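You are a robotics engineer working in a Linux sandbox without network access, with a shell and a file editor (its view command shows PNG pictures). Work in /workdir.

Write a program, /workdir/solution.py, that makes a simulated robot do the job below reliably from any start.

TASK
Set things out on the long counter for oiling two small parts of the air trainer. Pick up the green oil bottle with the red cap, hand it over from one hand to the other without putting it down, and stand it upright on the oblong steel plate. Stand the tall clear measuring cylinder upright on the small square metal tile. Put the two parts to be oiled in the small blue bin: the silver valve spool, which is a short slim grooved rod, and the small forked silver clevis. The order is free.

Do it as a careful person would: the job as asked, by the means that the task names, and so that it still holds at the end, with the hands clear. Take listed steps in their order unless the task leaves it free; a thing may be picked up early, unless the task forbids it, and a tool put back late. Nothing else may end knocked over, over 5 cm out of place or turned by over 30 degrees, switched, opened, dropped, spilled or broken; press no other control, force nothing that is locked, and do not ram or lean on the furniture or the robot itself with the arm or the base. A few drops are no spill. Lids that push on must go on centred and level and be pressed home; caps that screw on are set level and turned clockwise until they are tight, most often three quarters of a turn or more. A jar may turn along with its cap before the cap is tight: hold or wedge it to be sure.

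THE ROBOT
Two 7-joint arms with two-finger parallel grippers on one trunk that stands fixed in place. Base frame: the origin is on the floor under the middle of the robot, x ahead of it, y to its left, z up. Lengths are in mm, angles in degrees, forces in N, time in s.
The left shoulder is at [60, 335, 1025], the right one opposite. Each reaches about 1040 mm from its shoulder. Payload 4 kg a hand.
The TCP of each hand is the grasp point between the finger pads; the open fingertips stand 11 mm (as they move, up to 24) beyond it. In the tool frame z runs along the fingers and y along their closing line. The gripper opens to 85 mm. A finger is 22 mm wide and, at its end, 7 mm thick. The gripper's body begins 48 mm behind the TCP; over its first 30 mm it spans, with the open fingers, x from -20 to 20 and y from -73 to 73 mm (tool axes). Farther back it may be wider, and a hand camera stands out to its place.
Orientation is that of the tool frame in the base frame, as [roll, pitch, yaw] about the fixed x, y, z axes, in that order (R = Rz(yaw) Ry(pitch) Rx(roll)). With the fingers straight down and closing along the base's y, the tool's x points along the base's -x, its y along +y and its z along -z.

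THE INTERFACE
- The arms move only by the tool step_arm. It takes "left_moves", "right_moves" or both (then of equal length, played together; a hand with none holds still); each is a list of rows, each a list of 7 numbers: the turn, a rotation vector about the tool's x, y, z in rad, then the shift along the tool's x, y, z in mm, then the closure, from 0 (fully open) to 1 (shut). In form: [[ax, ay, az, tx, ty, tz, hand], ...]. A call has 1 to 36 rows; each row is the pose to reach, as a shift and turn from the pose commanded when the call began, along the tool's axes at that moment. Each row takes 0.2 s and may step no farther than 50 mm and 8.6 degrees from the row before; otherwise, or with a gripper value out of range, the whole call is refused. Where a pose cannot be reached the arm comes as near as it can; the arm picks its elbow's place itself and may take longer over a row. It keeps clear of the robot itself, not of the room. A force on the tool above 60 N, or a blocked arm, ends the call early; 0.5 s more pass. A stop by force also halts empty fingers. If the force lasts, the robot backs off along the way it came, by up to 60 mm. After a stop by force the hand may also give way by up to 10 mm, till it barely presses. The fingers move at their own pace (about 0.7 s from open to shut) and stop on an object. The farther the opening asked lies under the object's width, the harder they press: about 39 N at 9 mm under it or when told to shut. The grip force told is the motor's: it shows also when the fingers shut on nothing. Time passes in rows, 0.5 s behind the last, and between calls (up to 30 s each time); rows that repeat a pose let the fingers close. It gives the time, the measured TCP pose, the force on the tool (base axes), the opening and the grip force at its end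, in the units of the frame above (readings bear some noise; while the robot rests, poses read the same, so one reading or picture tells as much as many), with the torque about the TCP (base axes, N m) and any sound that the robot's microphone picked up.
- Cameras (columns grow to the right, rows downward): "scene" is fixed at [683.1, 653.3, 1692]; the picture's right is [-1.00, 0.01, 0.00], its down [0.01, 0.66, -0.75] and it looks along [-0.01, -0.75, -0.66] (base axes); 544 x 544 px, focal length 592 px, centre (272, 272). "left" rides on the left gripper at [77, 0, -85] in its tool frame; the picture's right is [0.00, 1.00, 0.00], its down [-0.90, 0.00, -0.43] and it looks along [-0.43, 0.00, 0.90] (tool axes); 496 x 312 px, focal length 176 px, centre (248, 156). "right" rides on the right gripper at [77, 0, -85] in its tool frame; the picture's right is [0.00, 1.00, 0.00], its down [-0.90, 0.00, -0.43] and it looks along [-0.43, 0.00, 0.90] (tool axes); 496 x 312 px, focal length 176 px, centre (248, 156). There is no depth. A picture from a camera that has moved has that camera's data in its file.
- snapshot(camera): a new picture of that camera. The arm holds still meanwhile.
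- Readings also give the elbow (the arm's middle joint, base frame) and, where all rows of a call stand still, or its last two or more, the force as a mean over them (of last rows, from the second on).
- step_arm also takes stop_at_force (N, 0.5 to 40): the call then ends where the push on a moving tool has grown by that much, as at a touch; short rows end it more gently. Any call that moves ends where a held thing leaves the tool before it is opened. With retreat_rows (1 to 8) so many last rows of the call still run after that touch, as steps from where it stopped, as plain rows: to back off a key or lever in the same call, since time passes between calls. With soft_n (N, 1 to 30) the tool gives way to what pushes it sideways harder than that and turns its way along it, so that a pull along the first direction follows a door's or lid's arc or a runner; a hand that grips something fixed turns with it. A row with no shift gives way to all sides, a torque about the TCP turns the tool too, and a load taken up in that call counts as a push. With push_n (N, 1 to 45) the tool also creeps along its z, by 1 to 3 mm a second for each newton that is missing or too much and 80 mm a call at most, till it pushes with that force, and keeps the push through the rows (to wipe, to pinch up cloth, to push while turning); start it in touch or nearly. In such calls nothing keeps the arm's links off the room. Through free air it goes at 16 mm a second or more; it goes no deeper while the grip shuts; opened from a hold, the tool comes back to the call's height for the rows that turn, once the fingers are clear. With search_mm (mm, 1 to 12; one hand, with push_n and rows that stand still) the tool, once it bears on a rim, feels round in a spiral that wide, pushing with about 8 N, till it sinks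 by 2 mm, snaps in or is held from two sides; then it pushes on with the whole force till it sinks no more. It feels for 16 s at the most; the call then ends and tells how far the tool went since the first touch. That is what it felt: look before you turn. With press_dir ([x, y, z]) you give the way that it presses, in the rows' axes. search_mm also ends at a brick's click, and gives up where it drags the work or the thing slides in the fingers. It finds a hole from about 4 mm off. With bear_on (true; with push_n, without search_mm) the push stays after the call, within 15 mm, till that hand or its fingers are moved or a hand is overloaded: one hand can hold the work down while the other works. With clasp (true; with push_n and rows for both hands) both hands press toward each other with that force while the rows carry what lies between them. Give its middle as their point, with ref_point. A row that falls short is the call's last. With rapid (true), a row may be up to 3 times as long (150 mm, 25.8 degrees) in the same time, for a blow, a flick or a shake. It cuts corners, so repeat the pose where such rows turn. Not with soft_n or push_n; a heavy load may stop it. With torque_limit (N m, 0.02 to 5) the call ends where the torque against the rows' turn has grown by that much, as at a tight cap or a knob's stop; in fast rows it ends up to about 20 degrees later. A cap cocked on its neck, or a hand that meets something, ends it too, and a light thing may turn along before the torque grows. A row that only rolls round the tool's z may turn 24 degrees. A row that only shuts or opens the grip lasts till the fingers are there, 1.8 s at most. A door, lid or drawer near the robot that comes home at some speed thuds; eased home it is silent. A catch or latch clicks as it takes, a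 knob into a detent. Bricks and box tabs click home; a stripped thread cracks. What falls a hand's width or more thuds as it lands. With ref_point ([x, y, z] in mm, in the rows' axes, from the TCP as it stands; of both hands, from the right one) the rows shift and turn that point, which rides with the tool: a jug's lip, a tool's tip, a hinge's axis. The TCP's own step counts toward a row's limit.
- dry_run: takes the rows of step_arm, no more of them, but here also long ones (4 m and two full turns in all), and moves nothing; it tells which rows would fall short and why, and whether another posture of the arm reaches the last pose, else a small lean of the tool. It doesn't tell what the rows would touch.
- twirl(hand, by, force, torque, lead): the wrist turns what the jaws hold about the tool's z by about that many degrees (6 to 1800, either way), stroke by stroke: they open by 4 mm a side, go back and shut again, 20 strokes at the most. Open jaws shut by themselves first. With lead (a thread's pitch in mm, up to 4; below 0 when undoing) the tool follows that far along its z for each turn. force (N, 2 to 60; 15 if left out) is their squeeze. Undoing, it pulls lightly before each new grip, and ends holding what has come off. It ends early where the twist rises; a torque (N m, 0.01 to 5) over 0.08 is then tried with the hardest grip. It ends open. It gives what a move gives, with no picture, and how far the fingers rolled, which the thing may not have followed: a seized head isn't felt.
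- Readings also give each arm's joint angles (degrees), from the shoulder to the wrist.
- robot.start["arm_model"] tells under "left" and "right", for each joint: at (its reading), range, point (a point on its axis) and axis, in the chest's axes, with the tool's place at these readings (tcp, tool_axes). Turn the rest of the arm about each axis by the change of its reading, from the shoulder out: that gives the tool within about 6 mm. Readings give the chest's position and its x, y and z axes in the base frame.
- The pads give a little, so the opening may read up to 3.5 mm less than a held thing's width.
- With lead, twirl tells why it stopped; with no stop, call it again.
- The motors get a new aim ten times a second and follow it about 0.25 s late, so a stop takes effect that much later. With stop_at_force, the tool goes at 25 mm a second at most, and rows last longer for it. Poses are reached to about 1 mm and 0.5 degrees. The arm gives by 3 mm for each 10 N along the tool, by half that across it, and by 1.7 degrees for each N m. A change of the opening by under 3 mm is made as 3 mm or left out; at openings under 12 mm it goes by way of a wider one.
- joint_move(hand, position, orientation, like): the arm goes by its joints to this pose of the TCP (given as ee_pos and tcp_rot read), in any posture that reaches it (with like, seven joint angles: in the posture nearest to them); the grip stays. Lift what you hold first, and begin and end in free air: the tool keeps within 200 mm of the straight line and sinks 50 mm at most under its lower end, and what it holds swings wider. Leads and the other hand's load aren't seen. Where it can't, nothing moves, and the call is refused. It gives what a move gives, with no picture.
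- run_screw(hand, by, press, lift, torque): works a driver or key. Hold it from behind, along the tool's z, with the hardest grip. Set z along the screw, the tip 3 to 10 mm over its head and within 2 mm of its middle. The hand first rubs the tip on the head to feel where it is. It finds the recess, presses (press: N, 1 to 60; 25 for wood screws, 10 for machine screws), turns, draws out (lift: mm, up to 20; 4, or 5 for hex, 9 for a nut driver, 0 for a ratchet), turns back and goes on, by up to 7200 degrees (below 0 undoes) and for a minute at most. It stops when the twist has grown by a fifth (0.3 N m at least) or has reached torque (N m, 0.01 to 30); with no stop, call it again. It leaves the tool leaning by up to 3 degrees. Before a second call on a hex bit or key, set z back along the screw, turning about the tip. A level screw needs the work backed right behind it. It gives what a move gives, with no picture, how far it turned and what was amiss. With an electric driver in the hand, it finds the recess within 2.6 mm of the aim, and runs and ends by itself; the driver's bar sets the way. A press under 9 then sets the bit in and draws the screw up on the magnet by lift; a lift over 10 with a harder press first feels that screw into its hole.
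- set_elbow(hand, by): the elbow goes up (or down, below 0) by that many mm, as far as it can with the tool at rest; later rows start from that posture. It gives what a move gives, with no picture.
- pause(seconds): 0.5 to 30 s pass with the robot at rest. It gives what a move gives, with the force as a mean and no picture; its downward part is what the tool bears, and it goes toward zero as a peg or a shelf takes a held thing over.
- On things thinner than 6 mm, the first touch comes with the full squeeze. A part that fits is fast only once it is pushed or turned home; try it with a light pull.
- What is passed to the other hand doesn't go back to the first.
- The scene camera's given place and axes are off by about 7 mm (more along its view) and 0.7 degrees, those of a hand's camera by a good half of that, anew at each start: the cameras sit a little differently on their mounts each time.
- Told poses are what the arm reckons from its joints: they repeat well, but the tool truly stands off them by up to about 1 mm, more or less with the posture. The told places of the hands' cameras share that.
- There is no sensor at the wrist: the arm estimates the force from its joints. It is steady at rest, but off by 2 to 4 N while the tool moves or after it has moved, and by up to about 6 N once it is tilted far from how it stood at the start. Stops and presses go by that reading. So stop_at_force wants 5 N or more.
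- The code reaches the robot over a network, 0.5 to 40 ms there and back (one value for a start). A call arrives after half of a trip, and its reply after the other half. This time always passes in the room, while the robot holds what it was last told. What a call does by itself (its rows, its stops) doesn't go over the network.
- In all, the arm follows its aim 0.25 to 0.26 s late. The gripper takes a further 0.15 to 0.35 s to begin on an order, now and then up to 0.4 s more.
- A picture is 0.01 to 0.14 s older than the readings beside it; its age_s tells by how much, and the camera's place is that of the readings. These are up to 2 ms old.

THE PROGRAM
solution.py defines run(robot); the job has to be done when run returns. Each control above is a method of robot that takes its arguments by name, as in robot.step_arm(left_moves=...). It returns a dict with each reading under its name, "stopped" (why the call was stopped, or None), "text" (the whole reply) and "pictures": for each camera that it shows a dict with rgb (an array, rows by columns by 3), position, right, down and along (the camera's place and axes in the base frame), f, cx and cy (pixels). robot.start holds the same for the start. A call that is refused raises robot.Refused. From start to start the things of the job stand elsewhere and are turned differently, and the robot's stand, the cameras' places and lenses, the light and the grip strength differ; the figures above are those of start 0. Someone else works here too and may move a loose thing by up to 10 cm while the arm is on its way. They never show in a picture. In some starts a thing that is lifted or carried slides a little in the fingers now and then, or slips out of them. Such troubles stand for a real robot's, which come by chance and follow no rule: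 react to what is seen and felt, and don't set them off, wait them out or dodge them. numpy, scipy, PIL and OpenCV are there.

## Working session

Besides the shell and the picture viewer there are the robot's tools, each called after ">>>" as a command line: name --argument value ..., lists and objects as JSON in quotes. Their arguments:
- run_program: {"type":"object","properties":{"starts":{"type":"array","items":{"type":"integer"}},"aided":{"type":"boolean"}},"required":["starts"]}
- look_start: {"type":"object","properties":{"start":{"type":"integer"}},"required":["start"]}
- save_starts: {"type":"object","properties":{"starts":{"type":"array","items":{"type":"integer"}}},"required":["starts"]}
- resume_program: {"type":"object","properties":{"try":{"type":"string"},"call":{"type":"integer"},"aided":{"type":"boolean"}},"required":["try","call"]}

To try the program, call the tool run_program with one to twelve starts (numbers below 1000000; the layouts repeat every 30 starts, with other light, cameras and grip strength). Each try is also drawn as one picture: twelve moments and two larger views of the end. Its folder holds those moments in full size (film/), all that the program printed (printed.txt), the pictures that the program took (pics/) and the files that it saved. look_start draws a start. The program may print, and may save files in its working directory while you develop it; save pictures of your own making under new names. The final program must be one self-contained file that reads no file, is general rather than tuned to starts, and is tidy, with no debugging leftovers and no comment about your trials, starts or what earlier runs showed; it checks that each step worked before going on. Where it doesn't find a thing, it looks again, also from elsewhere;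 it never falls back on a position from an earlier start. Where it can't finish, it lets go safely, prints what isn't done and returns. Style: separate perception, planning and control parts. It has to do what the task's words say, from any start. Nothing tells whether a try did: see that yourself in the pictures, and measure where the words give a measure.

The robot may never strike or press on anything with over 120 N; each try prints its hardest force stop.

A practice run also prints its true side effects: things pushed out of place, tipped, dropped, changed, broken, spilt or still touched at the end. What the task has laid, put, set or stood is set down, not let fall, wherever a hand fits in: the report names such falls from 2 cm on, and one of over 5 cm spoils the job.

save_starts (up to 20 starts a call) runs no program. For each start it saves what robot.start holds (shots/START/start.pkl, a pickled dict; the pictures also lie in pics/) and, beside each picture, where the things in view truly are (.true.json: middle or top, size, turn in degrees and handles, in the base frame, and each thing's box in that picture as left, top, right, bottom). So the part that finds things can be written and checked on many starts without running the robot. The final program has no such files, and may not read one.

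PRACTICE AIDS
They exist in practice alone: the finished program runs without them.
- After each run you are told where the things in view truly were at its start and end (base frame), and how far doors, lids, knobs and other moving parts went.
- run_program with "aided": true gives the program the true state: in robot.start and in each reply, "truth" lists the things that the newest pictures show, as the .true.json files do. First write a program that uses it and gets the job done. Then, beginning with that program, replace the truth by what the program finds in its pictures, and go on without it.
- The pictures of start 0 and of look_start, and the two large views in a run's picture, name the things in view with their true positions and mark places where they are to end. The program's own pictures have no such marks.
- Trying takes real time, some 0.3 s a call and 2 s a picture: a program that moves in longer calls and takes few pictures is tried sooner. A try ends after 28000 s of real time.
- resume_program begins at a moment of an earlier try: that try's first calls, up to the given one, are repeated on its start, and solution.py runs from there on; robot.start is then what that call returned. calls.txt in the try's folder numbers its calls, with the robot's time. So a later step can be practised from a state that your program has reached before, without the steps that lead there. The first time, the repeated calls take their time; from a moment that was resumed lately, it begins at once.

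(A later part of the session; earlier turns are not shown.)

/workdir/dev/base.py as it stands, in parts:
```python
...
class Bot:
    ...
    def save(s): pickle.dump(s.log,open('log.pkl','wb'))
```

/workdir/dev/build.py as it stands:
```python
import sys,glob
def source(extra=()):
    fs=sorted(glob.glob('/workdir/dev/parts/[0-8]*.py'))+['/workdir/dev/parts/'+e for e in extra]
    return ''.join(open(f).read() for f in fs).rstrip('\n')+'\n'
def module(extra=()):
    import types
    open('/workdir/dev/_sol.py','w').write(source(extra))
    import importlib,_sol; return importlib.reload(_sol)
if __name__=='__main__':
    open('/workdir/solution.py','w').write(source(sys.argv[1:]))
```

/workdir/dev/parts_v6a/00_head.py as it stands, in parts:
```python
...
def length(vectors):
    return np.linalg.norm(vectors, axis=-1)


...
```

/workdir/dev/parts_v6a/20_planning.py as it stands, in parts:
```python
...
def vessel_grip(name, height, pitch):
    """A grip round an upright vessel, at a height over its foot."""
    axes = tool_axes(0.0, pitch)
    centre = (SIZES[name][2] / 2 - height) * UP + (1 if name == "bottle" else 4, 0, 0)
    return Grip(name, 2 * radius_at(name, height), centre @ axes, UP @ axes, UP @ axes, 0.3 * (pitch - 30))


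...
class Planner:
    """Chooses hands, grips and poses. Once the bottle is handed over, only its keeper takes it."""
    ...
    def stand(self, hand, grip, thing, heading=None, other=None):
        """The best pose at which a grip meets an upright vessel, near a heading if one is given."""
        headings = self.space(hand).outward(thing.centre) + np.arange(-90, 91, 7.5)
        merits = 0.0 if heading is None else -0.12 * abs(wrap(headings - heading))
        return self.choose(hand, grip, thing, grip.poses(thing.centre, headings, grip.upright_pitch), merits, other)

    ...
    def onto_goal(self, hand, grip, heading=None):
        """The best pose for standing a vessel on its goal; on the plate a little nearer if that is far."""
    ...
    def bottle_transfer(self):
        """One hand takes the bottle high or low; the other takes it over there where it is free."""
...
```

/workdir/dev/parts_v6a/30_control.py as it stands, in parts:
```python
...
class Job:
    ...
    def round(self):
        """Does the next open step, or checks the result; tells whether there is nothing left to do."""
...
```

```bash
cd /workdir/dev; export OMP_NUM_THREADS=1 OPENBLAS_NUM_THREADS=1; cat > t_22.py <<'E'
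import build,looks,numpy as np,time
S=build.module()
for run in ('057_start622','057_start602'):
    R=looks.Run(S,run); T=R.things(R.looks[0]); print({n:t.centre for n,t in T.items()})
    P=S.Planner(R.arms,T)
    high=[S.vessel_grip("bottle",88,p) for p in (8,15,22)]; low=[S.vessel_grip("bottle",35,p) for p in (10,14,18)]
    for label,things in (('all',T),('no cylinder',{n:t for n,t in T.items() if n!='cylinder'}),('bare',{n:T[n] for n in('bottle','plate','supply')})):
        Q=S.Planner(R.arms,things)
        print(label,'transfer',Q.bottle_transfer().score)
        for h in S.HANDS:
            print('  ',h,'take',[round(Q.stand(h,g,T['bottle']).score,1) for g in high+low],'leave',[round(Q.onto_goal(h,g).score,1) for g in high+low], 'dist',[round(float(S.length((T[n].centre-R.arms[h].shoulder)[:2]))) for n in('bottle','plate')])
E
python3 t_22.py
```

```text
{'bottle': array([ 593. , -648.4,  985. ]), 'bin': array([478.6, -53.9, 925. ]), 'valve': array([ 781.4, -603.4,  918. ]), 'supply': array([778.5, 197.5, 937.5]), 'plate': array([ 693., -383.,  906.]), 'tile': array([ 659.5, -249.6,  904.5]), 'clevis': array([ 580.5, -152.5,  910. ]), 'spool': array([779.1, 195.1, 983. ]), 'cylinder': array([648., -90., 985.])}
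all transfer -inf
   left take [-inf, -inf, -inf, -inf, -inf, -inf] leave [np.float64(-inf), np.float64(-inf), np.float64(-inf), np.float64(-inf), np.float64(-inf), np.float64(-inf)] dist [1114, 953]
   right take [np.float64(23.6), np.float64(25.9), np.float64(28.5), np.float64(-inf), np.float64(-19.6), np.float64(-3.0)] leave [np.float64(23.6), np.float64(26.2), np.float64(28.6), np.float64(-10.1), np.float64(3.5), np.float64(14.6)] dist [621, 635]
no cylinder transfer -inf
   left take [-inf, -inf, -inf, -inf, -inf, -inf] leave [np.float64(-inf), np.float64(-inf), np.float64(-inf), np.float64(-inf), np.float64(-inf), np.float64(-inf)] dist [1114, 953]
   right take [np.float64(23.6), np.float64(25.9), np.float64(28.5), np.float64(-inf), np.float64(-19.6), np.float64(-3.0)] leave [np.float64(23.6), np.float64(26.2), np.float64(28.6), np.float64(-10.1), np.float64(3.5), np.float64(14.6)] dist [621, 635]
bare transfer -inf
   left take [-inf, -inf, -inf, -inf, -inf, -inf] leave [np.float64(-inf), np.float64(-inf), np.float64(-inf), np.float64(-inf), np.float64(-inf), np.float64(-inf)] dist [1114, 953]
   right take [np.float64(23.6), np.float64(25.9), np.float64(28.5), np.float64(-inf), np.float64(-19.6), np.float64(-3.0)] leave [np.float64(23.6), np.float64(26.2), np.float64(28.6), np.float64(-9.6), np.float64(3.5), np.float64(14.6)] dist [621, 635]
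{'bottle': array([ 855. , -612.9,  985. ]), 'bin': array([648.9, 176.1, 925. ]), 'valve': array([ 904.6, -533.1,  918. ]), 'supply': array([899.4, 269.4, 937.5]), 'tile': array([ 836. , -235.5,  904.5]), 'clevis': array([ 582.6, -103.5,  910. ]), 'spool': array([902.9, 269.9, 983. ]), 'cylinder': array([ 735. , -249.6,  985. ]), 'plate': array([ 945.9, -422. ,  906. ])}
all transfer -inf
   left take [-inf, -inf, -inf, -inf, -inf, -inf] leave [np.float64(-inf), np.float64(-inf), np.float64(-inf), np.float64(-inf), np.float64(-inf), np.float64(-inf)] dist [1233, 1162]
   right take [np.float64(19.8), np.float64(21.9), np.float64(24.0), np.float64(-inf), np.float64(-15.8), np.float64(0.9)] leave [np.float64(19.0), np.float64(21.5), np.float64(22.6), np.float64(-17.4), np.float64(-4.2), np.float64(6.4)] dist [844, 891]
no cylinder transfer -inf
   left take [-inf, -inf, -inf, -inf, -inf, -inf] leave [np.float64(-inf), np.float64(-inf), np.float64(-inf), np.float64(-inf), np.float64(-inf), np.float64(-inf)] dist [1233, 1162]
   right take [np.float64(19.8), np.float64(21.9), np.float64(24.0), np.float64(-inf), np.float64(-15.8), np.float64(0.9)] leave [np.float64(19.0), np.float64(21.5), np.float64(22.6), np.float64(-17.4), np.float64(-4.2), np.float64(6.4)] dist [844, 891]
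bare transfer -inf
   left take [-inf, -inf, -inf, -inf, -inf, -inf] leave [np.float64(-inf), np.float64(-inf), np.float64(-inf), np.float64(-inf), np.float64(-inf), np.float64(-inf)] dist [1233, 1162]
   right take [np.float64(28.4), np.float64(30.5), np.float64(32.6), np.float64(-inf), np.float64(-15.8), np.float64(1.1)] leave [np.float64(19.0), np.float64(21.5), np.float64(22.6), np.float64(-17.4), np.float64(-4.2), np.float64(6.4)] dist [844, 891]
```

```bash
cd /workdir/dev; python3 build.py; python3 lint.py; cp ../solution.py final_v6.py; rm -rf parts_v6a; cp -r parts parts_v6; wc -l ../solution.py; grep -n "truth\|pickle\|open(" ../solution.py
```

```text
2222 lines
unused def run
long function grasp 39
undefined set()
0 triple blanks
['# The things and the robot', 'SIZES = {  # in the order in which they are looked for, the plainest first', 'PROFILES = {  # (height, radius) of the two vessels', "# Perception: pictures and the cameras' true places", "# Perception: the things' outlines", '# Perception: finding things', '# Perception: keeping track of the things', '# Planning: the arms', "ARM_WEIGHTS = (18.2, 20.4, 11.1)  # the arm's weight as shared out to its elbow, wrist and TCP", '# Planning: free space and paths', "OVER_RIM = 2.0  # a part skims the bin's rim, so that it can't fall far into the bin", "FURNITURE = [(-10, 0, 0, 0, 0, 60, 0, 2000), (1100, -1330, 0, 500, 500, 0, 0, 2000)]  # the trunk, the counter's end", '# Planning: grips and the order of the work', "PART_GRIPS = (  # the fingers' play, shifts, gaps and leeway: roomy grips first, then those for tight places", '# Ways to take and to leave things', '# Whole transfers', '# The order', '# Control: the arms', '# Control: the job', '# Looking', '# Moving', '# Skills', '# The whole']
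2221 ../solution.py
```

>>> run_program --starts '[260,261,262,263,264,265,266,267,268,269]'

```text
start 260: the program ran to its end; ended at 436 s after 358 calls; force stops 0; side effects: none; picture: runs/058_start260/film.png
truly, at the start (base frame, mm): air tool oil can middle [718.0, -565.0, 985.0], turned 84.0 degrees; steel slide plate middle [828.0, -169.0, 906.0], turned 120.0 degrees; measuring cylinder middle [582.0, -346.0, 985.0], turned 100.0 degrees; polished metal tile middle [759.0, -33.0, 904.0], turned -68.0 degrees; valve spool middle [879.0, 320.0, 983.0], turned -90.0 degrees; bin blue top [521.0, 44.0, 903.0], turned -161.0 degrees; rod clevis middle [720.0, -236.0, 910.0], turned 65.0 degrees; parts bin middle [521.0, 44.0, 925.0], turned -161.0 degrees
truly, at the end (base frame, mm): air tool oil can middle [828.0, -169.0, 997.0], turned 139.0 degrees; steel slide plate middle [828.0, -169.0, 906.0], turned 120.0 degrees; measuring cylinder middle [759.0, -33.0, 994.0], turned 103.0 degrees; polished metal tile middle [759.0, -33.0, 904.0], turned -68.0 degrees; valve spool middle [496.0, 35.0, 911.0], turned -72.0 degrees; bin blue top [521.0, 44.0, 903.0], turned -161.0 degrees; rod clevis middle [532.0, 52.0, 913.0], turned 63.0 degrees; counter reset button middle [753.0, 470.0, 1108.0], slid to -0.0 (shut 0.0, open 5.0)
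truly, parts that move: counter reset button slides from 0 (shut) to 5 (open) mm: -0 at the start, -0 to -0 on the way, -0 at the end; relay box stop button slides from 0 (shut) to 5 (open) mm: -0 at the start, -0 to -0 on the way, -0 at the end
Planning anew: the left hand has no hold of the bottle.

start 261: the program ran to its end; ended at 332 s after 295 calls; force stops 0; side effects: none; picture: runs/058_start261/film.png
truly, at the start (base frame, mm): air tool oil can middle [690.0, -450.0, 985.0], turned 32.0 degrees; steel slide plate middle [773.0, -266.0, 906.0], turned -122.0 degrees; measuring cylinder middle [645.0, -94.0, 985.0], turned -17.0 degrees; polished metal tile middle [660.0, 105.0, 904.0], turned 178.0 degrees; valve spool middle [780.0, 236.0, 983.0], turned -90.0 degrees; bin blue top [525.0, 191.0, 903.0], turned -4.0 degrees; rod clevis middle [516.0, -325.0, 910.0], turned -26.0 degrees; parts bin middle [525.0, 191.0, 925.0], turned -4.0 degrees; power supply box middle [776.0, 236.0, 937.0], turned -98.0 degrees
truly, at the end (base frame, mm): air tool oil can middle [772.0, -267.0, 997.0], turned 129.0 degrees; steel slide plate middle [773.0, -266.0, 906.0], turned -122.0 degrees; measuring cylinder middle [660.0, 105.0, 994.0], turned -16.0 degrees; polished metal tile middle [660.0, 105.0, 904.0], turned 178.0 degrees; valve spool middle [519.0, 185.0, 911.0], turned -49.0 degrees; bin blue top [525.0, 191.0, 903.0], turned -4.0 degrees; rod clevis middle [540.0, 202.0, 913.0], turned -52.0 degrees; relay box stop button middle [703.0, 525.0, 1108.0], slid to -0.0 (shut 0.0, open 5.0); parts bin middle [525.0, 191.0, 925.0], turned -4.0 degrees; relay box start button middle [703.0, 580.0, 1108.0], slid to -0.0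 (shut 0.0, open 5.0)
truly, parts that move: counter reset button slides from 0 (shut) to 5 (open) mm: -0 at the start, -0 to -0 on the way, -0 at the end; relay box stop button slides from 0 (shut) to 5 (open) mm: -0 at the start, -0 to -0 on the way, -0 at the end; relay box start button slides from 0 (shut) to 5 (open) mm: -0 at the start, -0 to -0 on the way, -0 at the end; fourth cupboard right door turns from 0 (shut) to 100 (open) degrees: 0 at the start, 0 to 0 on the way, 0 at the end; fourth cupboard left door turns from 0 (shut) to 100 (open) degrees: 0 at the start, 0 to 0 on the way, 0 at the end; relay box power switch turns from 0 (shut) to 90 (open) degrees: 0 at the start, 0 to 0 on the way, 0 at the end

start 262: the program ran to its end; ended at 444 s after 378 calls; force stops 0; side effects: none; picture: runs/058_start262/film.png
truly, at the start (base frame, mm): air tool oil can middle [595.0, -648.0, 985.0], turned -13.0 degrees; steel slide plate middle [695.0, -383.0, 906.0], turned -115.0 degrees; measuring cylinder middle [649.0, -89.0, 985.0], turned -69.0 degrees; polished metal tile middle [661.0, -249.0, 904.0], turned -22.0 degrees; valve spool middle [780.0, 196.0, 983.0], turned -90.0 degrees; bin blue top [480.0, -53.0, 903.0], turned 8.0 degrees; rod clevis middle [582.0, -153.0, 910.0], turned -104.0 degrees; parts bin middle [480.0, -53.0, 925.0], turned 8.0 degrees; power supply box middle [776.0, 196.0, 937.0], turned -98.0 degrees; counter reset button middle [703.0, 420.0, 1108.0], slid to -0.0 (shut 0.0, open 5.0)
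truly, at the end (base frame, mm): air tool oil can middle [697.0, -384.0, 997.0], turned -57.0 degrees; steel slide plate middle [695.0, -383.0, 906.0], turned -115.0 degrees; measuring cylinder middle [661.0, -248.0, 994.0], turned -77.0 degrees; polished metal tile middle [661.0, -249.0, 904.0], turned -22.0 degrees; valve spool middle [444.0, -60.0, 911.0], turned -82.0 degrees; bin blue top [480.0, -54.0, 903.0], turned 8.0 degrees; rod clevis middle [496.0, -48.0, 913.0], turned -127.0 degrees; counter reset button middle [703.0, 420.0, 1108.0], slid to -0.0 (shut 0.0, open 5.0); relay box stop button middle [703.0, 475.0, 1108.0], slid to -0.0 (shut 0.0, open 5.0); relay box start button middle [703.0, 530.0, 1108.0], slid to -0.0 (shut 0.0, open 5.0); relay box power switch middle [709.0, 610.0, 1148.0], turned to 0.0 degrees (shut 0.0, open 90.0)
truly, parts that move: counter reset button slides from 0 (shut) to 5 (open) mm: -0 at the start, -0 to -0 on the way, -0 at the end; relay box stop button slides from 0 (shut) to 5 (open) mm: -0 at the start, -0 to -0 on the way, -0 at the end; relay box start button slides from 0 (shut) to 5 (open) mm: -0 at the start, -0 to -0 on the way, -0 at the end; relay box power switch turns from 0 (shut) to 90 (open) degrees: 0 at the start, 0 to 0 on the way, 0 at the end
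Planning anew: the load has slid too far in the left hand.

start 263: the program ran to its end; ended at 322 s after 275 calls; force stops 0; side effects: none; picture: runs/058_start263/film.png
truly, at the start (base frame, mm): air tool oil can middle [809.0, -312.0, 985.0], turned -20.0 degrees; steel slide plate middle [691.0, -91.0, 906.0], turned 47.0 degrees; measuring cylinder middle [562.0, -178.0, 985.0], turned -34.0 degrees; polished metal tile middle [687.0, 201.0, 904.0], turned -14.0 degrees; valve spool middle [746.0, 370.0, 983.0], turned -90.0 degrees; bin blue top [480.0, 155.0, 903.0], turned 57.0 degrees; rod clevis middle [643.0, 94.0, 910.0], turned -130.0 degrees; parts bin middle [480.0, 155.0, 925.0], turned 57.0 degrees
truly, at the end (base frame, mm): air tool oil can middle [691.0, -89.0, 997.0], turned 45.0 degrees; steel slide plate middle [691.0, -91.0, 906.0], turned 47.0 degrees; measuring cylinder middle [688.0, 199.0, 994.0], turned -30.0 degrees; polished metal tile middle [687.0, 201.0, 904.0], turned -14.0 degrees; valve spool middle [471.0, 139.0, 911.0], turned -34.0 degrees; bin blue top [480.0, 155.0, 903.0], turned 57.0 degrees; rod clevis middle [495.0, 166.0, 913.0], turned -168.0 degrees; counter reset button middle [703.0, 520.0, 1108.0], slid to -0.0 (shut 0.0, open 5.0); parts bin middle [480.0, 155.0, 925.0], turned 57.0 degrees; relay box stop button middle [703.0, 575.0, 1108.0], slid to -0.0 (shut 0.0, open 5.0); relay box start button middle [703.0, 630.0, 1108.0], slid to -0.0 (shut 0.0, open 5.0)
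truly, parts that move: counter reset button slides from 0 (shut) to 5 (open) mm: -0 at the start, -0 to -0 on the way, -0 at the end; relay box stop button slides from 0 (shut) to 5 (open) mm: -0 at the start, -0 to -0 on the way, -0 at the end; relay box start button slides from 0 (shut) to 5 (open) mm: -0 at the start, -0 to -0 on the way, -0 at the end; relay box power switch turns from 0 (shut) to 90 (open) degrees: 0 at the start, 0 to 0 on the way, 0 at the end; fourth cupboard left door turns from 0 (shut) to 100 (open) degrees: 0 at the start, 0 to 0 on the way, 0 at the end; air trainer valve lever turns from -28 (shut) to 28 (open) degrees: -28 at the start, -28 to -28 on the way, -28 at the end

start 264: the program ran to its end; ended at 379 s after 369 calls; force stops 0; side effects: none; picture: runs/058_start264/film.png
truly, at the start (base frame, mm): air tool oil can middle [545.0, -267.0, 985.0], turned 179.0 degrees; steel slide plate middle [881.0, -305.0, 906.0], turned 37.0 degrees; measuring cylinder middle [715.0, -135.0, 985.0], turned 45.0 degrees; polished metal tile middle [888.0, 131.0, 904.0], turned -5.0 degrees; valve spool middle [839.0, 370.0, 983.0], turned -90.0 degrees; bin blue top [671.0, 165.0, 903.0], turned -92.0 degrees; rod clevis middle [476.0, -184.0, 910.0], turned -40.0 degrees; parts bin middle [671.0, 165.0, 925.0], turned -92.0 degrees
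truly, at the end (base frame, mm): air tool oil can middle [882.0, -305.0, 997.0], turned 100.0 degrees; steel slide plate middle [881.0, -305.0, 906.0], turned 37.0 degrees; measuring cylinder middle [887.0, 130.0, 994.0], turned 66.0 degrees; polished metal tile middle [888.0, 131.0, 904.0], turned -5.0 degrees; valve spool middle [647.0, 161.0, 911.0], turned -91.0 degrees; bin blue top [671.0, 164.0, 903.0], turned -92.0 degrees; rod clevis middle [686.0, 158.0, 913.0], turned -46.0 degrees; counter reset button middle [703.0, 520.0, 1108.0], slid to -0.0 (shut 0.0, open 5.0); relay box stop button middle [703.0, 575.0, 1108.0], slid to -0.0 (shut 0.0, open 5.0); relay box start button middle [703.0, 630.0, 1108.0], slid to -0.0 (shut 0.0, open 5.0)
truly, parts that move: counter reset button slides from 0 (shut) to 5 (open) mm: -0 at the start, -0 to -0 on the way, -0 at the end; relay box stop button slides from 0 (shut) to 5 (open) mm: -0 at the start, -0 to -0 on the way, -0 at the end; relay box start button slides from 0 (shut) to 5 (open) mm: -0 at the start, -0 to -0 on the way, -0 at the end; air motor lever turns from -28 (shut) to 28 (open) degrees: 0 at the start, 0 to 0 on the way, 0 at the end; shock absorber rod slides from 0 (shut) to 23 (open) mm: -0 at the start, -0 to -0 on the way, -0 at the end; fourth cupboard right door turns from 0 (shut) to 100 (open) degrees: 0 at the start, 0 to 0 on the way, 0 at the end
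Planning anew: the left hand has no hold of the clevis.

start 265: the program ran to its end; ended at 306 s after 291 calls; force stops 0; side effects: none; picture: runs/058_start265/film.png
truly, at the start (base frame, mm): air tool oil can middle [534.0, -395.0, 985.0], turned 69.0 degrees; steel slide plate middle [886.0, -221.0, 906.0], turned -129.0 degrees; measuring cylinder middle [583.0, -234.0, 985.0], turned 15.0 degrees; polished metal tile middle [855.0, -49.0, 904.0], turned -98.0 degrees; valve spool middle [875.0, 270.0, 983.0], turned -90.0 degrees; bin blue top [482.0, -80.0, 903.0], turned 71.0 degrees; rod clevis middle [700.0, -21.0, 910.0], turned -58.0 degrees; parts bin middle [482.0, -80.0, 925.0], turned 71.0 degrees
truly, at the end (base frame, mm): air tool oil can middle [886.0, -221.0, 997.0], turned 6.0 degrees; steel slide plate middle [886.0, -221.0, 906.0], turned -129.0 degrees; measuring cylinder middle [856.0, -49.0, 994.0], turned 22.0 degrees; polished metal tile middle [855.0, -49.0, 904.0], turned -98.0 degrees; valve spool middle [492.0, -54.0, 911.0], turned -20.0 degrees; bin blue top [482.0, -80.0, 903.0], turned 71.0 degrees; rod clevis middle [480.0, -96.0, 913.0], turned -64.0 degrees; relay box stop button middle [703.0, 475.0, 1108.0], slid to -0.0 (shut 0.0, open 5.0); relay box start button middle [703.0, 530.0, 1108.0], slid to -0.0 (shut 0.0, open 5.0); relay box power switch middle [709.0, 610.0, 1148.0], turned to 0.0 degrees (shut 0.0, open 90.0)
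truly, parts that move: counter reset button slides from 0 (shut) to 5 (open) mm: -0 at the start, -0 to -0 on the way, -0 at the end; relay box stop button slides from 0 (shut) to 5 (open) mm: -0 at the start, -0 to -0 on the way, -0 at the end; relay box start button slides from 0 (shut) to 5 (open) mm: -0 at the start, -0 to -0 on the way, -0 at the end; relay box power switch turns from 0 (shut) to 90 (open) degrees: 0 at the start, 0 to 0 on the way, 0 at the end

start 266: the program ran to its end; ended at 372 s after 346 calls; force stops 0; side effects: none; picture: runs/058_start266/film.png
truly, at the start (base frame, mm): air tool oil can middle [627.0, -597.0, 985.0], turned -46.0 degrees; steel slide plate middle [689.0, -300.0, 906.0], turned 63.0 degrees; measuring cylinder middle [552.0, -145.0, 985.0], turned -134.0 degrees; polished metal tile middle [774.0, 37.0, 904.0], turned 89.0 degrees; valve spool middle [907.0, 270.0, 983.0], turned -90.0 degrees; bin blue top [648.0, 16.0, 903.0], turned 98.0 degrees; rod clevis middle [455.0, -79.0, 910.0], turned 52.0 degrees; parts bin middle [648.0, 16.0, 925.0], turned 98.0 degrees
truly, at the end (base frame, mm): air tool oil can middle [688.0, -299.0, 997.0], turned 133.0 degrees; steel slide plate middle [689.0, -300.0, 906.0], turned 63.0 degrees; measuring cylinder middle [774.0, 37.0, 994.0], turned -113.0 degrees; polished metal tile middle [774.0, 37.0, 904.0], turned 89.0 degrees; valve spool middle [614.0, 5.0, 911.0], turned -81.0 degrees; bin blue top [648.0, 16.0, 903.0], turned 98.0 degrees; rod clevis middle [663.0, 21.0, 913.0], turned 54.0 degrees; relay box stop button middle [703.0, 475.0, 1108.0], slid to -0.0 (shut 0.0, open 5.0); relay box start button middle [703.0, 530.0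, 1108.0], slid to -0.0 (shut 0.0, open 5.0); relay box power switch middle [709.0, 610.0, 1148.0], turned to 0.0 degrees (shut 0.0, open 90.0)
truly, parts that move: counter reset button slides from 0 (shut) to 5 (open) mm: -0 at the start, -0 to -0 on the way, -0 at the end; relay box power switch turns from 0 (shut) to 90 (open) degrees: 0 at the start, 0 to 0 on the way, 0 at the end; relay box stop button slides from 0 (shut) to 5 (open) mm: -0 at the start, -0 to -0 on the way, -0 at the end; relay box start button slides from 0 (shut) to 5 (open) mm: -0 at the start, -0 to -0 on the way, -0 at the end; air trainer valve lever turns from -28 (shut) to 28 (open) degrees: -28 at the start, -28 to -28 on the way, -28 at the end; fourth cupboard left door turns from 0 (shut) to 100 (open) degrees: 0 at the start, 0 to 0 on the way, 0 at the end
Planning anew: the clevis isn't where it was.

start 267: the program ran to its end; ended at 334 s after 305 calls; force stops 0; side effects: none; picture: runs/058_start267/film.png
truly, at the start (base frame, mm): air tool oil can middle [504.0, -423.0, 985.0], turned 121.0 degrees; steel slide plate middle [779.0, -100.0, 906.0], turned 66.0 degrees; measuring cylinder middle [543.0, -306.0, 985.0], turned -50.0 degrees; polished metal tile middle [751.0, 43.0, 904.0], turned 103.0 degrees; valve spool middle [691.0, 320.0, 983.0], turned -90.0 degrees; bin blue top [489.0, 184.0, 903.0], turned 108.0 degrees; rod clevis middle [535.0, -12.0, 910.0], turned 72.0 degrees; parts bin middle [489.0, 184.0, 925.0], turned 108.0 degrees
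truly, at the end (base frame, mm): air tool oil can middle [779.0, -99.0, 997.0], turned -174.0 degrees; steel slide plate middle [779.0, -100.0, 906.0], turned 66.0 degrees; measuring cylinder middle [750.0, 43.0, 994.0], turned -50.0 degrees; polished metal tile middle [751.0, 43.0, 904.0], turned 103.0 degrees; valve spool middle [499.0, 162.0, 911.0], turned -162.0 degrees; bin blue top [490.0, 184.0, 903.0], turned 108.0 degrees; rod clevis middle [491.0, 198.0, 913.0], turned 63.0 degrees; counter reset button middle [703.0, 470.0, 1108.0], slid to -0.0 (shut 0.0, open 5.0); parts bin middle [490.0, 184.0, 925.0], turned 108.0 degrees; relay box stop button middle [703.0, 525.0, 1108.0], slid to -0.0 (shut 0.0, open 5.0); relay box start button middle [703.0, 580.0, 1108.0], slid to -0.0 (shut 0.0, open 5.0); power supply box middle [687.0, 320.0, 937.0], turned -98.0 degrees
truly, parts that move: counter reset button slides from 0 (shut) to 5 (open) mm: -0 at the start, -0 to -0 on the way, -0 at the end; relay box stop button slides from 0 (shut) to 5 (open) mm: -0 at the start, -0 to -0 on the way, -0 at the end; relay box start button slides from 0 (shut) to 5 (open) mm: -0 at the start, -0 to -0 on the way, -0 at the end; relay box power switch turns from 0 (shut) to 90 (open) degrees: 0 at the start, 0 to 0 on the way, 0 at the end; fourth cupboard left door turns from 0 (shut) to 100 (open) degrees: 0 at the start, 0 to 0 on the way, 0 at the end

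start 268: the program ran to its end; ended at 321 s after 318 calls; force stops 0; side effects: none; picture: runs/058_start268/film.png
truly, at the start (base frame, mm): air tool oil can middle [534.0, -459.0, 985.0], turned 13.0 degrees; steel slide plate middle [882.0, -409.0, 906.0], turned -3.0 degrees; measuring cylinder middle [482.0, -235.0, 985.0], turned -150.0 degrees; polished metal tile middle [613.0, -229.0, 904.0], turned 77.0 degrees; valve spool middle [780.0, 198.0, 983.0], turned -90.0 degrees; bin blue top [465.0, 174.0, 903.0], turned -120.0 degrees; rod clevis middle [617.0, -353.0, 910.0], turned -86.0 degrees; parts bin middle [465.0, 174.0, 925.0], turned -120.0 degrees; power supply box middle [776.0, 198.0, 937.0], turned -98.0 degrees
truly, at the end (base frame, mm): air tool oil can middle [880.0, -403.0, 997.0], turned -62.0 degrees; steel slide plate middle [882.0, -409.0, 906.0], turned -3.0 degrees; measuring cylinder middle [614.0, -230.0, 994.0], turned -145.0 degrees; polished metal tile middle [613.0, -229.0, 904.0], turned 77.0 degrees; valve spool middle [444.0, 141.0, 911.0], turned -30.0 degrees; bin blue top [465.0, 174.0, 903.0], turned -120.0 degrees; rod clevis middle [465.0, 190.0, 913.0], turned -74.0 degrees; parts bin middle [465.0, 174.0, 925.0], turned -120.0 degrees; relay box stop button middle [703.0, 525.0, 1108.0], slid to -0.0 (shut 0.0, open 5.0); relay box start button middle [703.0, 580.0, 1108.0], slid to -0.0 (shut 0.0, open 5.0)
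truly, parts that move: relay box stop button slides from 0 (shut) to 5 (open) mm: -0 at the start, -0 to -0 on the way, -0 at the end; relay box start button slides from 0 (shut) to 5 (open) mm: -0 at the start, -0 to -0 on the way, -0 at the end; counter reset button slides from 0 (shut) to 5 (open) mm: -0 at the start, -0 to -0 on the way, -0 at the end; air motor lever turns from -28 (shut) to 28 (open) degrees: 0 at the start, 0 to 0 on the way, 0 at the end; fourth cupboard left door turns from 0 (shut) to 100 (open) degrees: 0 at the start, 0 to 0 on the way, 0 at the end

start 269: the program ran to its end; ended at 382 s after 346 calls; force stops 0; side effects: none; picture: runs/058_start269/film.png
truly, at the start (base frame, mm): air tool oil can middle [483.0, -514.0, 985.0], turned -38.0 degrees; steel slide plate middle [659.0, -230.0, 906.0], turned 52.0 degrees; measuring cylinder middle [527.0, -214.0, 985.0], turned -70.0 degrees; polished metal tile middle [693.0, 114.0, 904.0], turned 134.0 degrees; valve spool middle [672.0, 270.0, 983.0], turned -90.0 degrees; bin blue top [494.0, 171.0, 903.0], turned 53.0 degrees; rod clevis middle [487.0, -83.0, 910.0], turned 75.0 degrees; parts bin middle [494.0, 171.0, 925.0], turned 53.0 degrees; power supply box middle [668.0, 270.0, 937.0], turned -98.0 degrees
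truly, at the end (base frame, mm): air tool oil can middle [660.0, -230.0, 997.0], turned 23.0 degrees; steel slide plate middle [659.0, -230.0, 906.0], turned 52.0 degrees; measuring cylinder middle [693.0, 115.0, 994.0], turned -39.0 degrees; polished metal tile middle [693.0, 114.0, 904.0], turned 134.0 degrees; valve spool middle [495.0, 168.0, 911.0], turned -81.0 degrees; bin blue top [494.0, 171.0, 903.0], turned 53.0 degrees; rod clevis middle [477.0, 166.0, 913.0], turned 99.0 degrees; counter reset button middle [703.0, 420.0, 1108.0], slid to -0.0 (shut 0.0, open 5.0); relay box stop button middle [703.0, 475.0, 1108.0], slid to -0.0 (shut 0.0, open 5.0); relay box start button middle [703.0, 530.0, 1108.0], slid to -0.0 (shut 0.0, open 5.0); parts bin middle [494.0, 171.0, 925.0], turned 53.0 degrees; power supply box middle [668.0, 270.0, 937.0], turned -98.0 degrees; valve body middle [672.0, -530.0, 917.0], turned -90.0 degrees
truly, parts that move: counter reset button slides from 0 (shut) to 5 (open) mm: -0 at the start, -0 to -0 on the way, -0 at the end; relay box stop button slides from 0 (shut) to 5 (open) mm: -0 at the start, -0 to -0 on the way, -0 at the end; relay box start button slides from 0 (shut) to 5 (open) mm: -0 at the start, -0 to -0 on the way, -0 at the end; relay box power switch turns from 0 (shut) to 90 (open) degrees: 0 at the start, 0 to 0 on the way, 0 at the end; fourth cupboard left door turns from 0 (shut) to 100 (open) degrees: 0 at the start, 0 to 0 on the way, 0 at the end
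Planning anew: the left hand has no hold of the clevis.
```

```bash
cd /workdir/dev; cat handovers.py; python3 handovers.py 058; cat tcps.py strip.py; cat ../runs/058_start260/calls.txt | sed -n 60,190p | cut -c1-170 | grep -v snapshot
```

```text
import sys, glob, json, os, numpy as np
from PIL import Image, ImageDraw
runs=sorted(glob.glob('/workdir/runs/%s_start*'%sys.argv[1]))
tiles=[]
for r in runs:
    best=None
    for f in sorted(glob.glob(r+'/pics/*_scene.json')):
        n=int(os.path.basename(f).split('_')[0])
        l,rr=f'{r}/pics/{n+1:03d}_left.json',f'{r}/pics/{n+2:03d}_right.json'
        if not(os.path.exists(l) and os.path.exists(rr)): continue
        def tcp(p):
            c=json.load(open(p)); R,D,A=(np.array(c[k]) for k in('right','down','along'))
            x=-0.90*D-0.43*A; z=-0.43*D+0.90*A
            return np.array(c['position'])-77*x+85*z
        a,b=tcp(l),tcp(rr); d=np.linalg.norm(a-b)
        if best is None or d<best[0]: best=(d,n,a,b)
    d,n,a,b=best
    print(os.path.basename(r),n,round(d),a.round(),b.round())
    im=Image.open(f'{r}/pics/{n:03d}_scene.png').convert('RGB').resize((320,320))
    ImageDraw.Draw(im).text((4,4),os.path.basename(r),fill=(255,255,0))
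    tiles.append(im)
W=4; H=(len(tiles)+W-1)//W
out=Image.new('RGB',(320*W,320*H))
for i,t in enumerate(tiles): out.paste(t,(320*(i%W),320*(i//W)))
out.save('/workdir/dev/handovers.png')
058_start260 92 71 [ 532.  -90. 1068.] [ 520. -119. 1005.]
058_start261 137 72 [ 617. -275. 1049.] [ 639. -301.  985.]
058_start262 158 55 [ 579. -359. 1040.] [ 562. -389.  997.]
058_start263 76 54 [ 732. -159.  997.] [ 759. -179. 1039.]
058_start264 72 55 [ 640. -300. 1038.] [ 625. -332.  995.]
058_start265 131 54 [ 579. -359. 1038.] [ 564. -391.  997.]
058_start266 144 51 [ 587. -269.  999.] [ 580. -301. 1039.]
058_start267 92 55 [ 693. -207.  995.] [ 701. -240. 1039.]
058_start268 123 54 [ 520. -420. 1039.] [ 506. -451.  997.]
058_start269 191 56 [ 580. -325.  996.] [ 579. -361. 1039.]
import sys,glob,json,os,numpy as np
r='/workdir/runs/'+sys.argv[1]
def tcp(p):
    c=json.load(open(p)); R,D,A=(np.array(c[k]) for k in('right','down','along'))
    x=-0.90*D-0.43*A; z=-0.43*D+0.90*A
    return [int(v) for v in (*(np.array(c['position'])-77*x+85*z),np.degrees(np.arctan2(z[1],z[0])),np.degrees(np.arcsin(-z[2]/np.linalg.norm(z))))]
for f in sorted(glob.glob(r+'/pics/*_scene.json')):
    n=int(os.path.basename(f).split('_')[0]); l,rr=f'{r}/pics/{n+1:03d}_left.json',f'{r}/pics/{n+2:03d}_right.json'
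    if os.path.exists(l) and os.path.exists(rr): print(n,tcp(l),tcp(rr))
import sys
from PIL import Image, ImageDraw
r=sys.argv[1]; ns=[int(a) for a in sys.argv[3:]]; cam=sys.argv[2]
off={'left':1,'right':2}[cam]
rows=[]
for n in ns:
    a=Image.open(f'/workdir/runs/{r}/pics/{n:03d}_scene.png').convert('RGB').resize((312,312))
    b=Image.open(f'/workdir/runs/{r}/pics/{n+off:03d}_{cam}.png').convert('RGB')
    t=Image.new('RGB',(312+496,312)); t.paste(a,(0,0)); t.paste(b,(312,0)); ImageDraw.Draw(t).text((4,4),str(n),fill=(255,255,0)); rows.append(t)
out=Image.new('RGB',(2*808,312*((len(rows)+1)//2)))
for i,t in enumerate(rows): out.paste(t,(808*(i%2),312*(i//2)))
out.save('/workdir/dev/strip.png')
61 115.2 s step_arm
65 118.8 s step_arm
69 124.7 s joint_move
73 129.4 s joint_move
77 133.1 s joint_move
81 135.6 s joint_move
85 139.3 s step_arm
89 142.3 s step_arm
90 143.8 s step_arm
91 145.3 s step_arm
92 146.8 s step_arm
93 148.9 s step_arm
97 151.5 s joint_move
98 154.9 s joint_move
99 158.4 s joint_move
100 161.8 s joint_move
104 165.0 s step_arm
105 166.7 s step_arm
106 169.4 s step_arm
110 173.6 s joint_move
111 177.0 s joint_move
112 179.3 s joint_move
113 181.8 s joint_move
114 187.0 s joint_move
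116 188.9 s joint_move
118 192.4 s joint_move
120 195.8 s joint_move
122 198.9 s joint_move
124 201.2 s joint_move
126 204.8 s joint_move
128 208.0 s joint_move
131 215.3 s joint_move
135 219.0 s joint_move
139 221.5 s joint_move
143 224.7 s step_arm
147 227.3 s step_arm
148 228.8 s step_arm
149 230.3 s step_arm
150 231.6 s step_arm
154 236.1 s step_arm
158 239.6 s step_arm
162 242.9 s step_arm
166 246.3 s step_arm
170 248.5 s step_arm
174 251.8 s step_arm
175 255.9 s step_arm
176 258.4 s step_arm
177 260.5 s step_arm
181 263.5 s step_arm
182 265.5 s joint_move
186 268.1 s joint_move
190 271.8 s step_arm
```

View /workdir/dev/handovers.png

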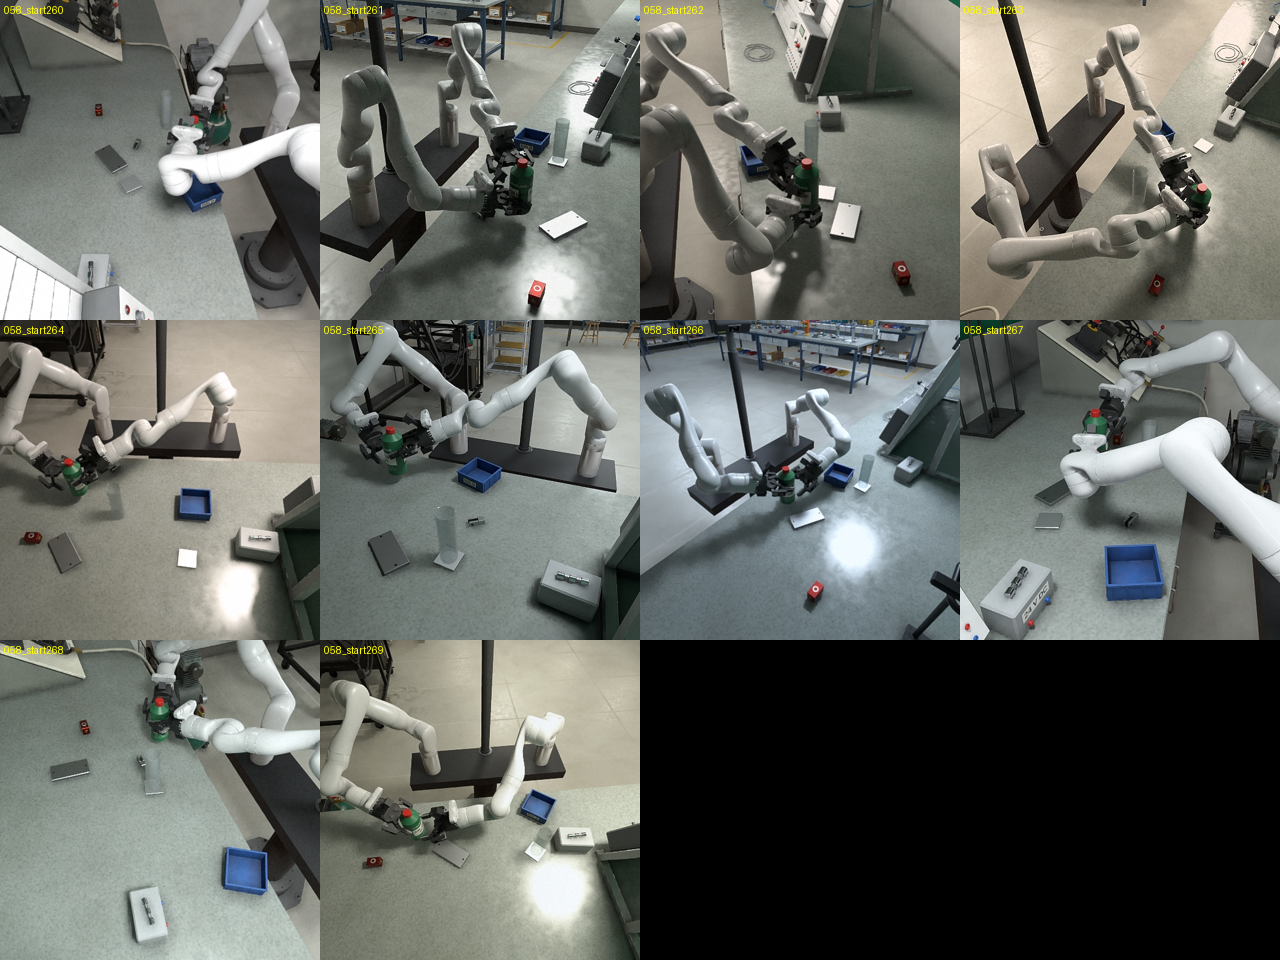

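```bash
cd /workdir/dev; python3 tcps.py 058_start260 | sed -n 1,40p; ls ../runs/058_start260/pics | grep scene.png | head -45 | tr '\n' ' '
```

```text
24 [360, 379, 1229, -15, 54] [424, -802, 1058, -54, 44]
28 [360, 379, 1229, -15, 54] [602, -692, 981, -18, 25]
32 [360, 379, 1229, -15, 54] [634, -569, 961, 2, 17]
36 [360, 379, 1229, -15, 54] [681, -567, 946, 2, 17]
44 [360, 379, 1229, -15, 54] [715, -566, 961, 3, 18]
48 [360, 379, 1229, -15, 54] [686, -545, 1005, 7, 18]
52 [360, 379, 1229, -15, 54] [609, -490, 1003, 17, 18]
56 [360, 379, 1229, -15, 54] [532, -435, 1005, 27, 17]
60 [360, 379, 1229, -15, 54] [487, -376, 1004, 36, 18]
64 [360, 379, 1229, -15, 54] [499, -283, 1005, 46, 18]
68 [360, 379, 1229, -15, 54] [510, -189, 1003, 57, 18]
72 [360, 379, 1229, -15, 54] [519, -118, 1004, 64, 17]
76 [375, 86, 1196, -37, 22] [519, -118, 1004, 64, 17]
80 [556, -88, 1381, -59, -7] [519, -118, 1004, 64, 17]
84 [560, -107, 1194, -96, 11] [519, -118, 1004, 64, 17]
88 [550, -45, 1086, -111, 21] [519, -118, 1005, 64, 17]
92 [532, -90, 1068, -111, 22] [519, -118, 1005, 64, 17]
101 [521, -119, 1053, -111, 22] [486, -192, 1030, 65, 17]
109 [521, -119, 1053, -111, 22] [349, -499, 1230, 9, 54]
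115 [562, -127, 1197, -100, 21] [349, -499, 1229, 9, 54]
143 [374, 204, 1163, -24, 33] [349, -499, 1230, 10, 55]
147 [479, -18, 1122, -31, 24] [349, -499, 1230, 10, 55]
151 [457, -91, 1024, -21, 25] [349, -499, 1230, 10, 55]
155 [500, -107, 1002, -21, 24] [349, -499, 1230, 10, 55]
162 [529, -120, 1016, -21, 24] [349, -499, 1230, 10, 55]
166 [581, -129, 1039, -23, 24] [349, -500, 1230, 10, 55]
170 [662, -140, 1038, -26, 24] [349, -500, 1230, 10, 55]
174 [756, -157, 1037, -29, 25] [349, -499, 1230, 10, 55]
178 [803, -163, 1039, -32, 24] [349, -500, 1230, 10, 55]
182 [827, -168, 1038, -32, 24] [349, -499, 1230, 10, 55]
189 [761, -126, 1037, -32, 24] [349, -499, 1230, 10, 55]
194 [644, -231, 1041, -44, 27] [349, -500, 1230, 10, 55]
198 [535, -286, 1039, -52, 32] [349, -500, 1230, 10, 55]
202 [561, -319, 1012, -52, 32] [349, -499, 1230, 10, 55]
209 [579, -342, 1023, -52, 32] [349, -499, 1230, 10, 55]
213 [606, -293, 1044, -52, 31] [349, -500, 1230, 10, 55]
217 [646, -223, 1044, -51, 31] [349, -500, 1230, 10, 55]
221 [693, -142, 1044, -50, 31] [349, -500, 1230, 10, 55]
225 [733, -69, 1045, -50, 32] [349, -499, 1230, 10, 55]
229 [756, -31, 1044, -50, 31] [349, -499, 1230, 10, 55]
000_scene.png 021_scene.png 024_scene.png 028_scene.png 032_scene.png 036_scene.png 044_scene.png 048_scene.png 052_scene.png 056_scene.png 060_scene.png 064_scene.png 068_scene.png 072_scene.png 076_scene.png 080_scene.png 084_scene.png 088_scene.png 092_scene.png 101_scene.png 109_scene.png 115_scene.png 141_scene.png 143_scene.png 147_scene.png 151_scene.png 155_scene.png 162_scene.png 166_scene.png 170_scene.png 174_scene.png 178_scene.png 182_scene.png 189_scene.png 194_scene.png 198_scene.png 202_scene.png 209_scene.png 213_scene.png 217_scene.png 221_scene.png 225_scene.png 229_scene.png 236_scene.png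 242_scene.png 
```

```bash
cd /workdir/dev; python3 strip.py 058_start260 left 88 92 101 109 115 155; python3 - <<'E'
from PIL import Image
import glob
a=Image.open('strip.png'); r='/workdir/runs/058_start260/pics/'
out=Image.new('RGB',(1616,936+312)); out.paste(a,(0,0))
for i,n in enumerate((94,103,111)): out.paste(Image.open(r+f'{n:03d}_right.png').convert('RGB'),(500*i,936))
out.save('strip.png')
E
```

```text
(no output)
```

View /workdir/dev/strip.png

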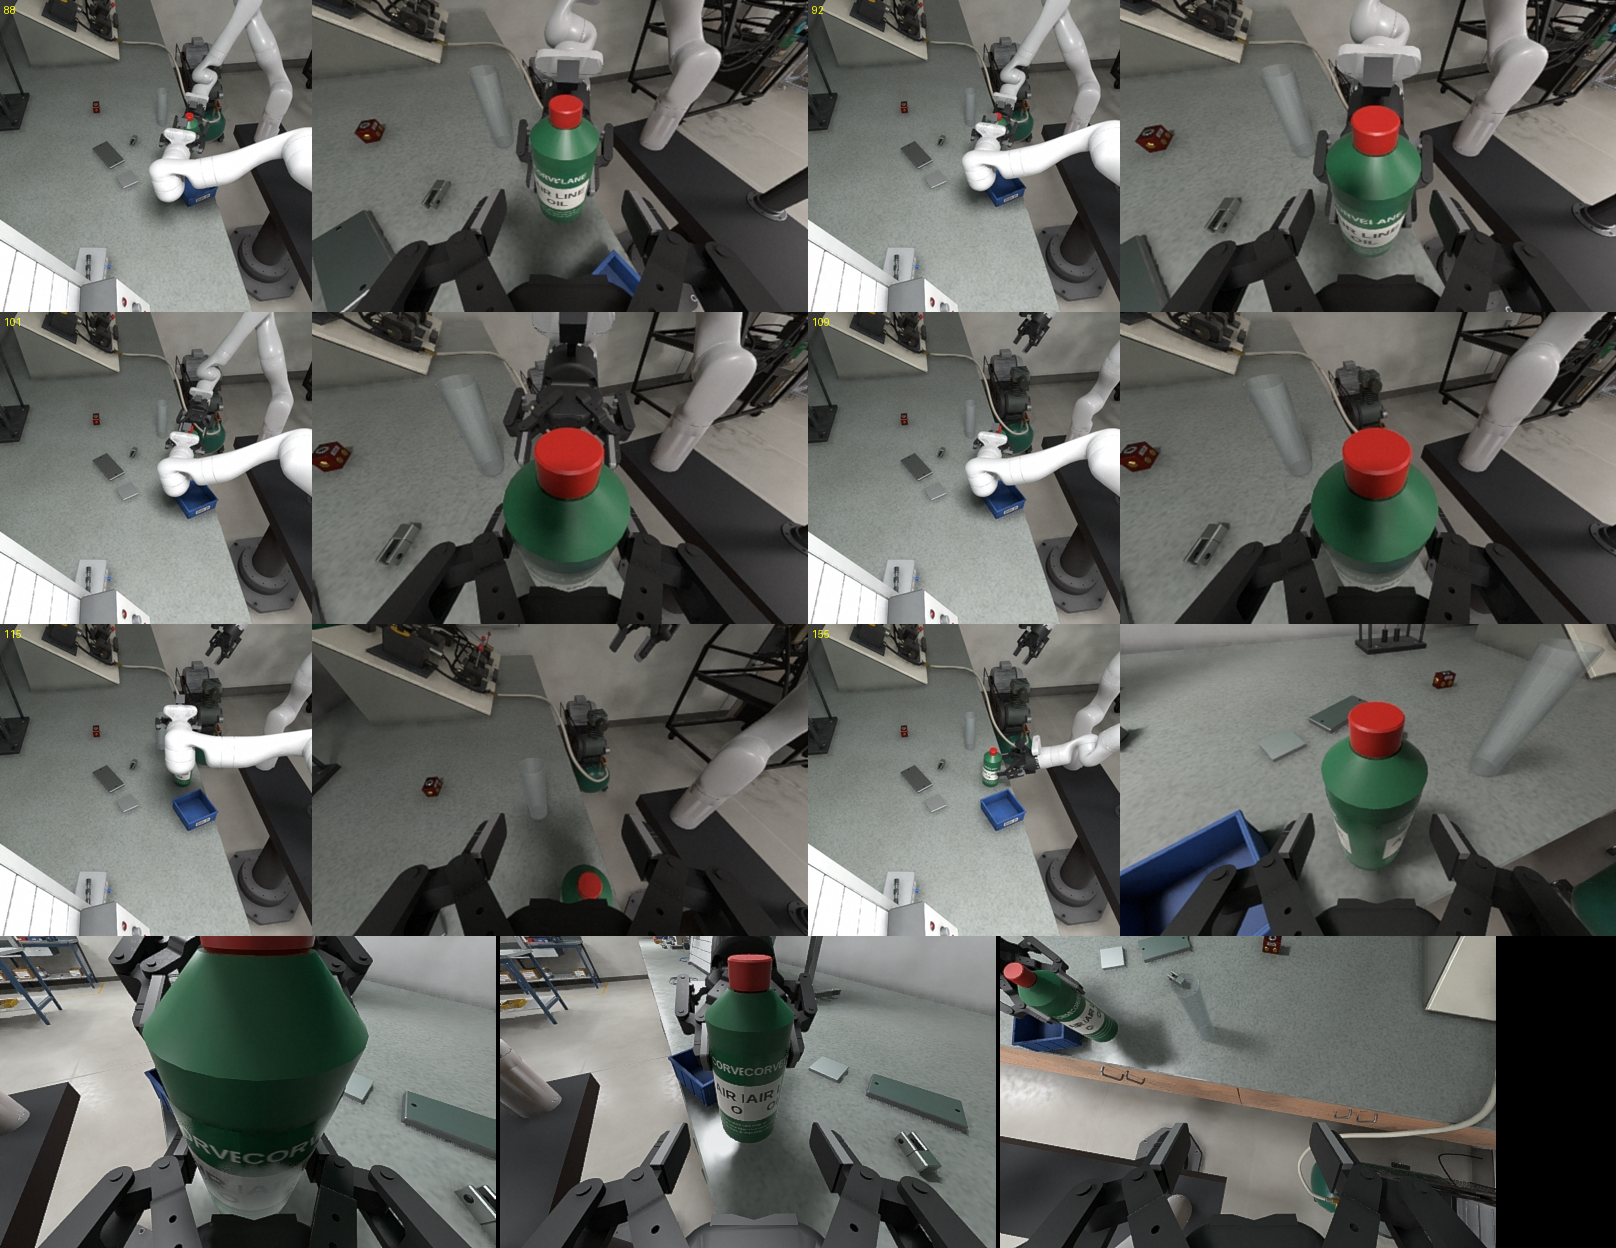

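```bash
cd /workdir/dev; python3 build.py 90_truth.py
```

```text
(no output)
```

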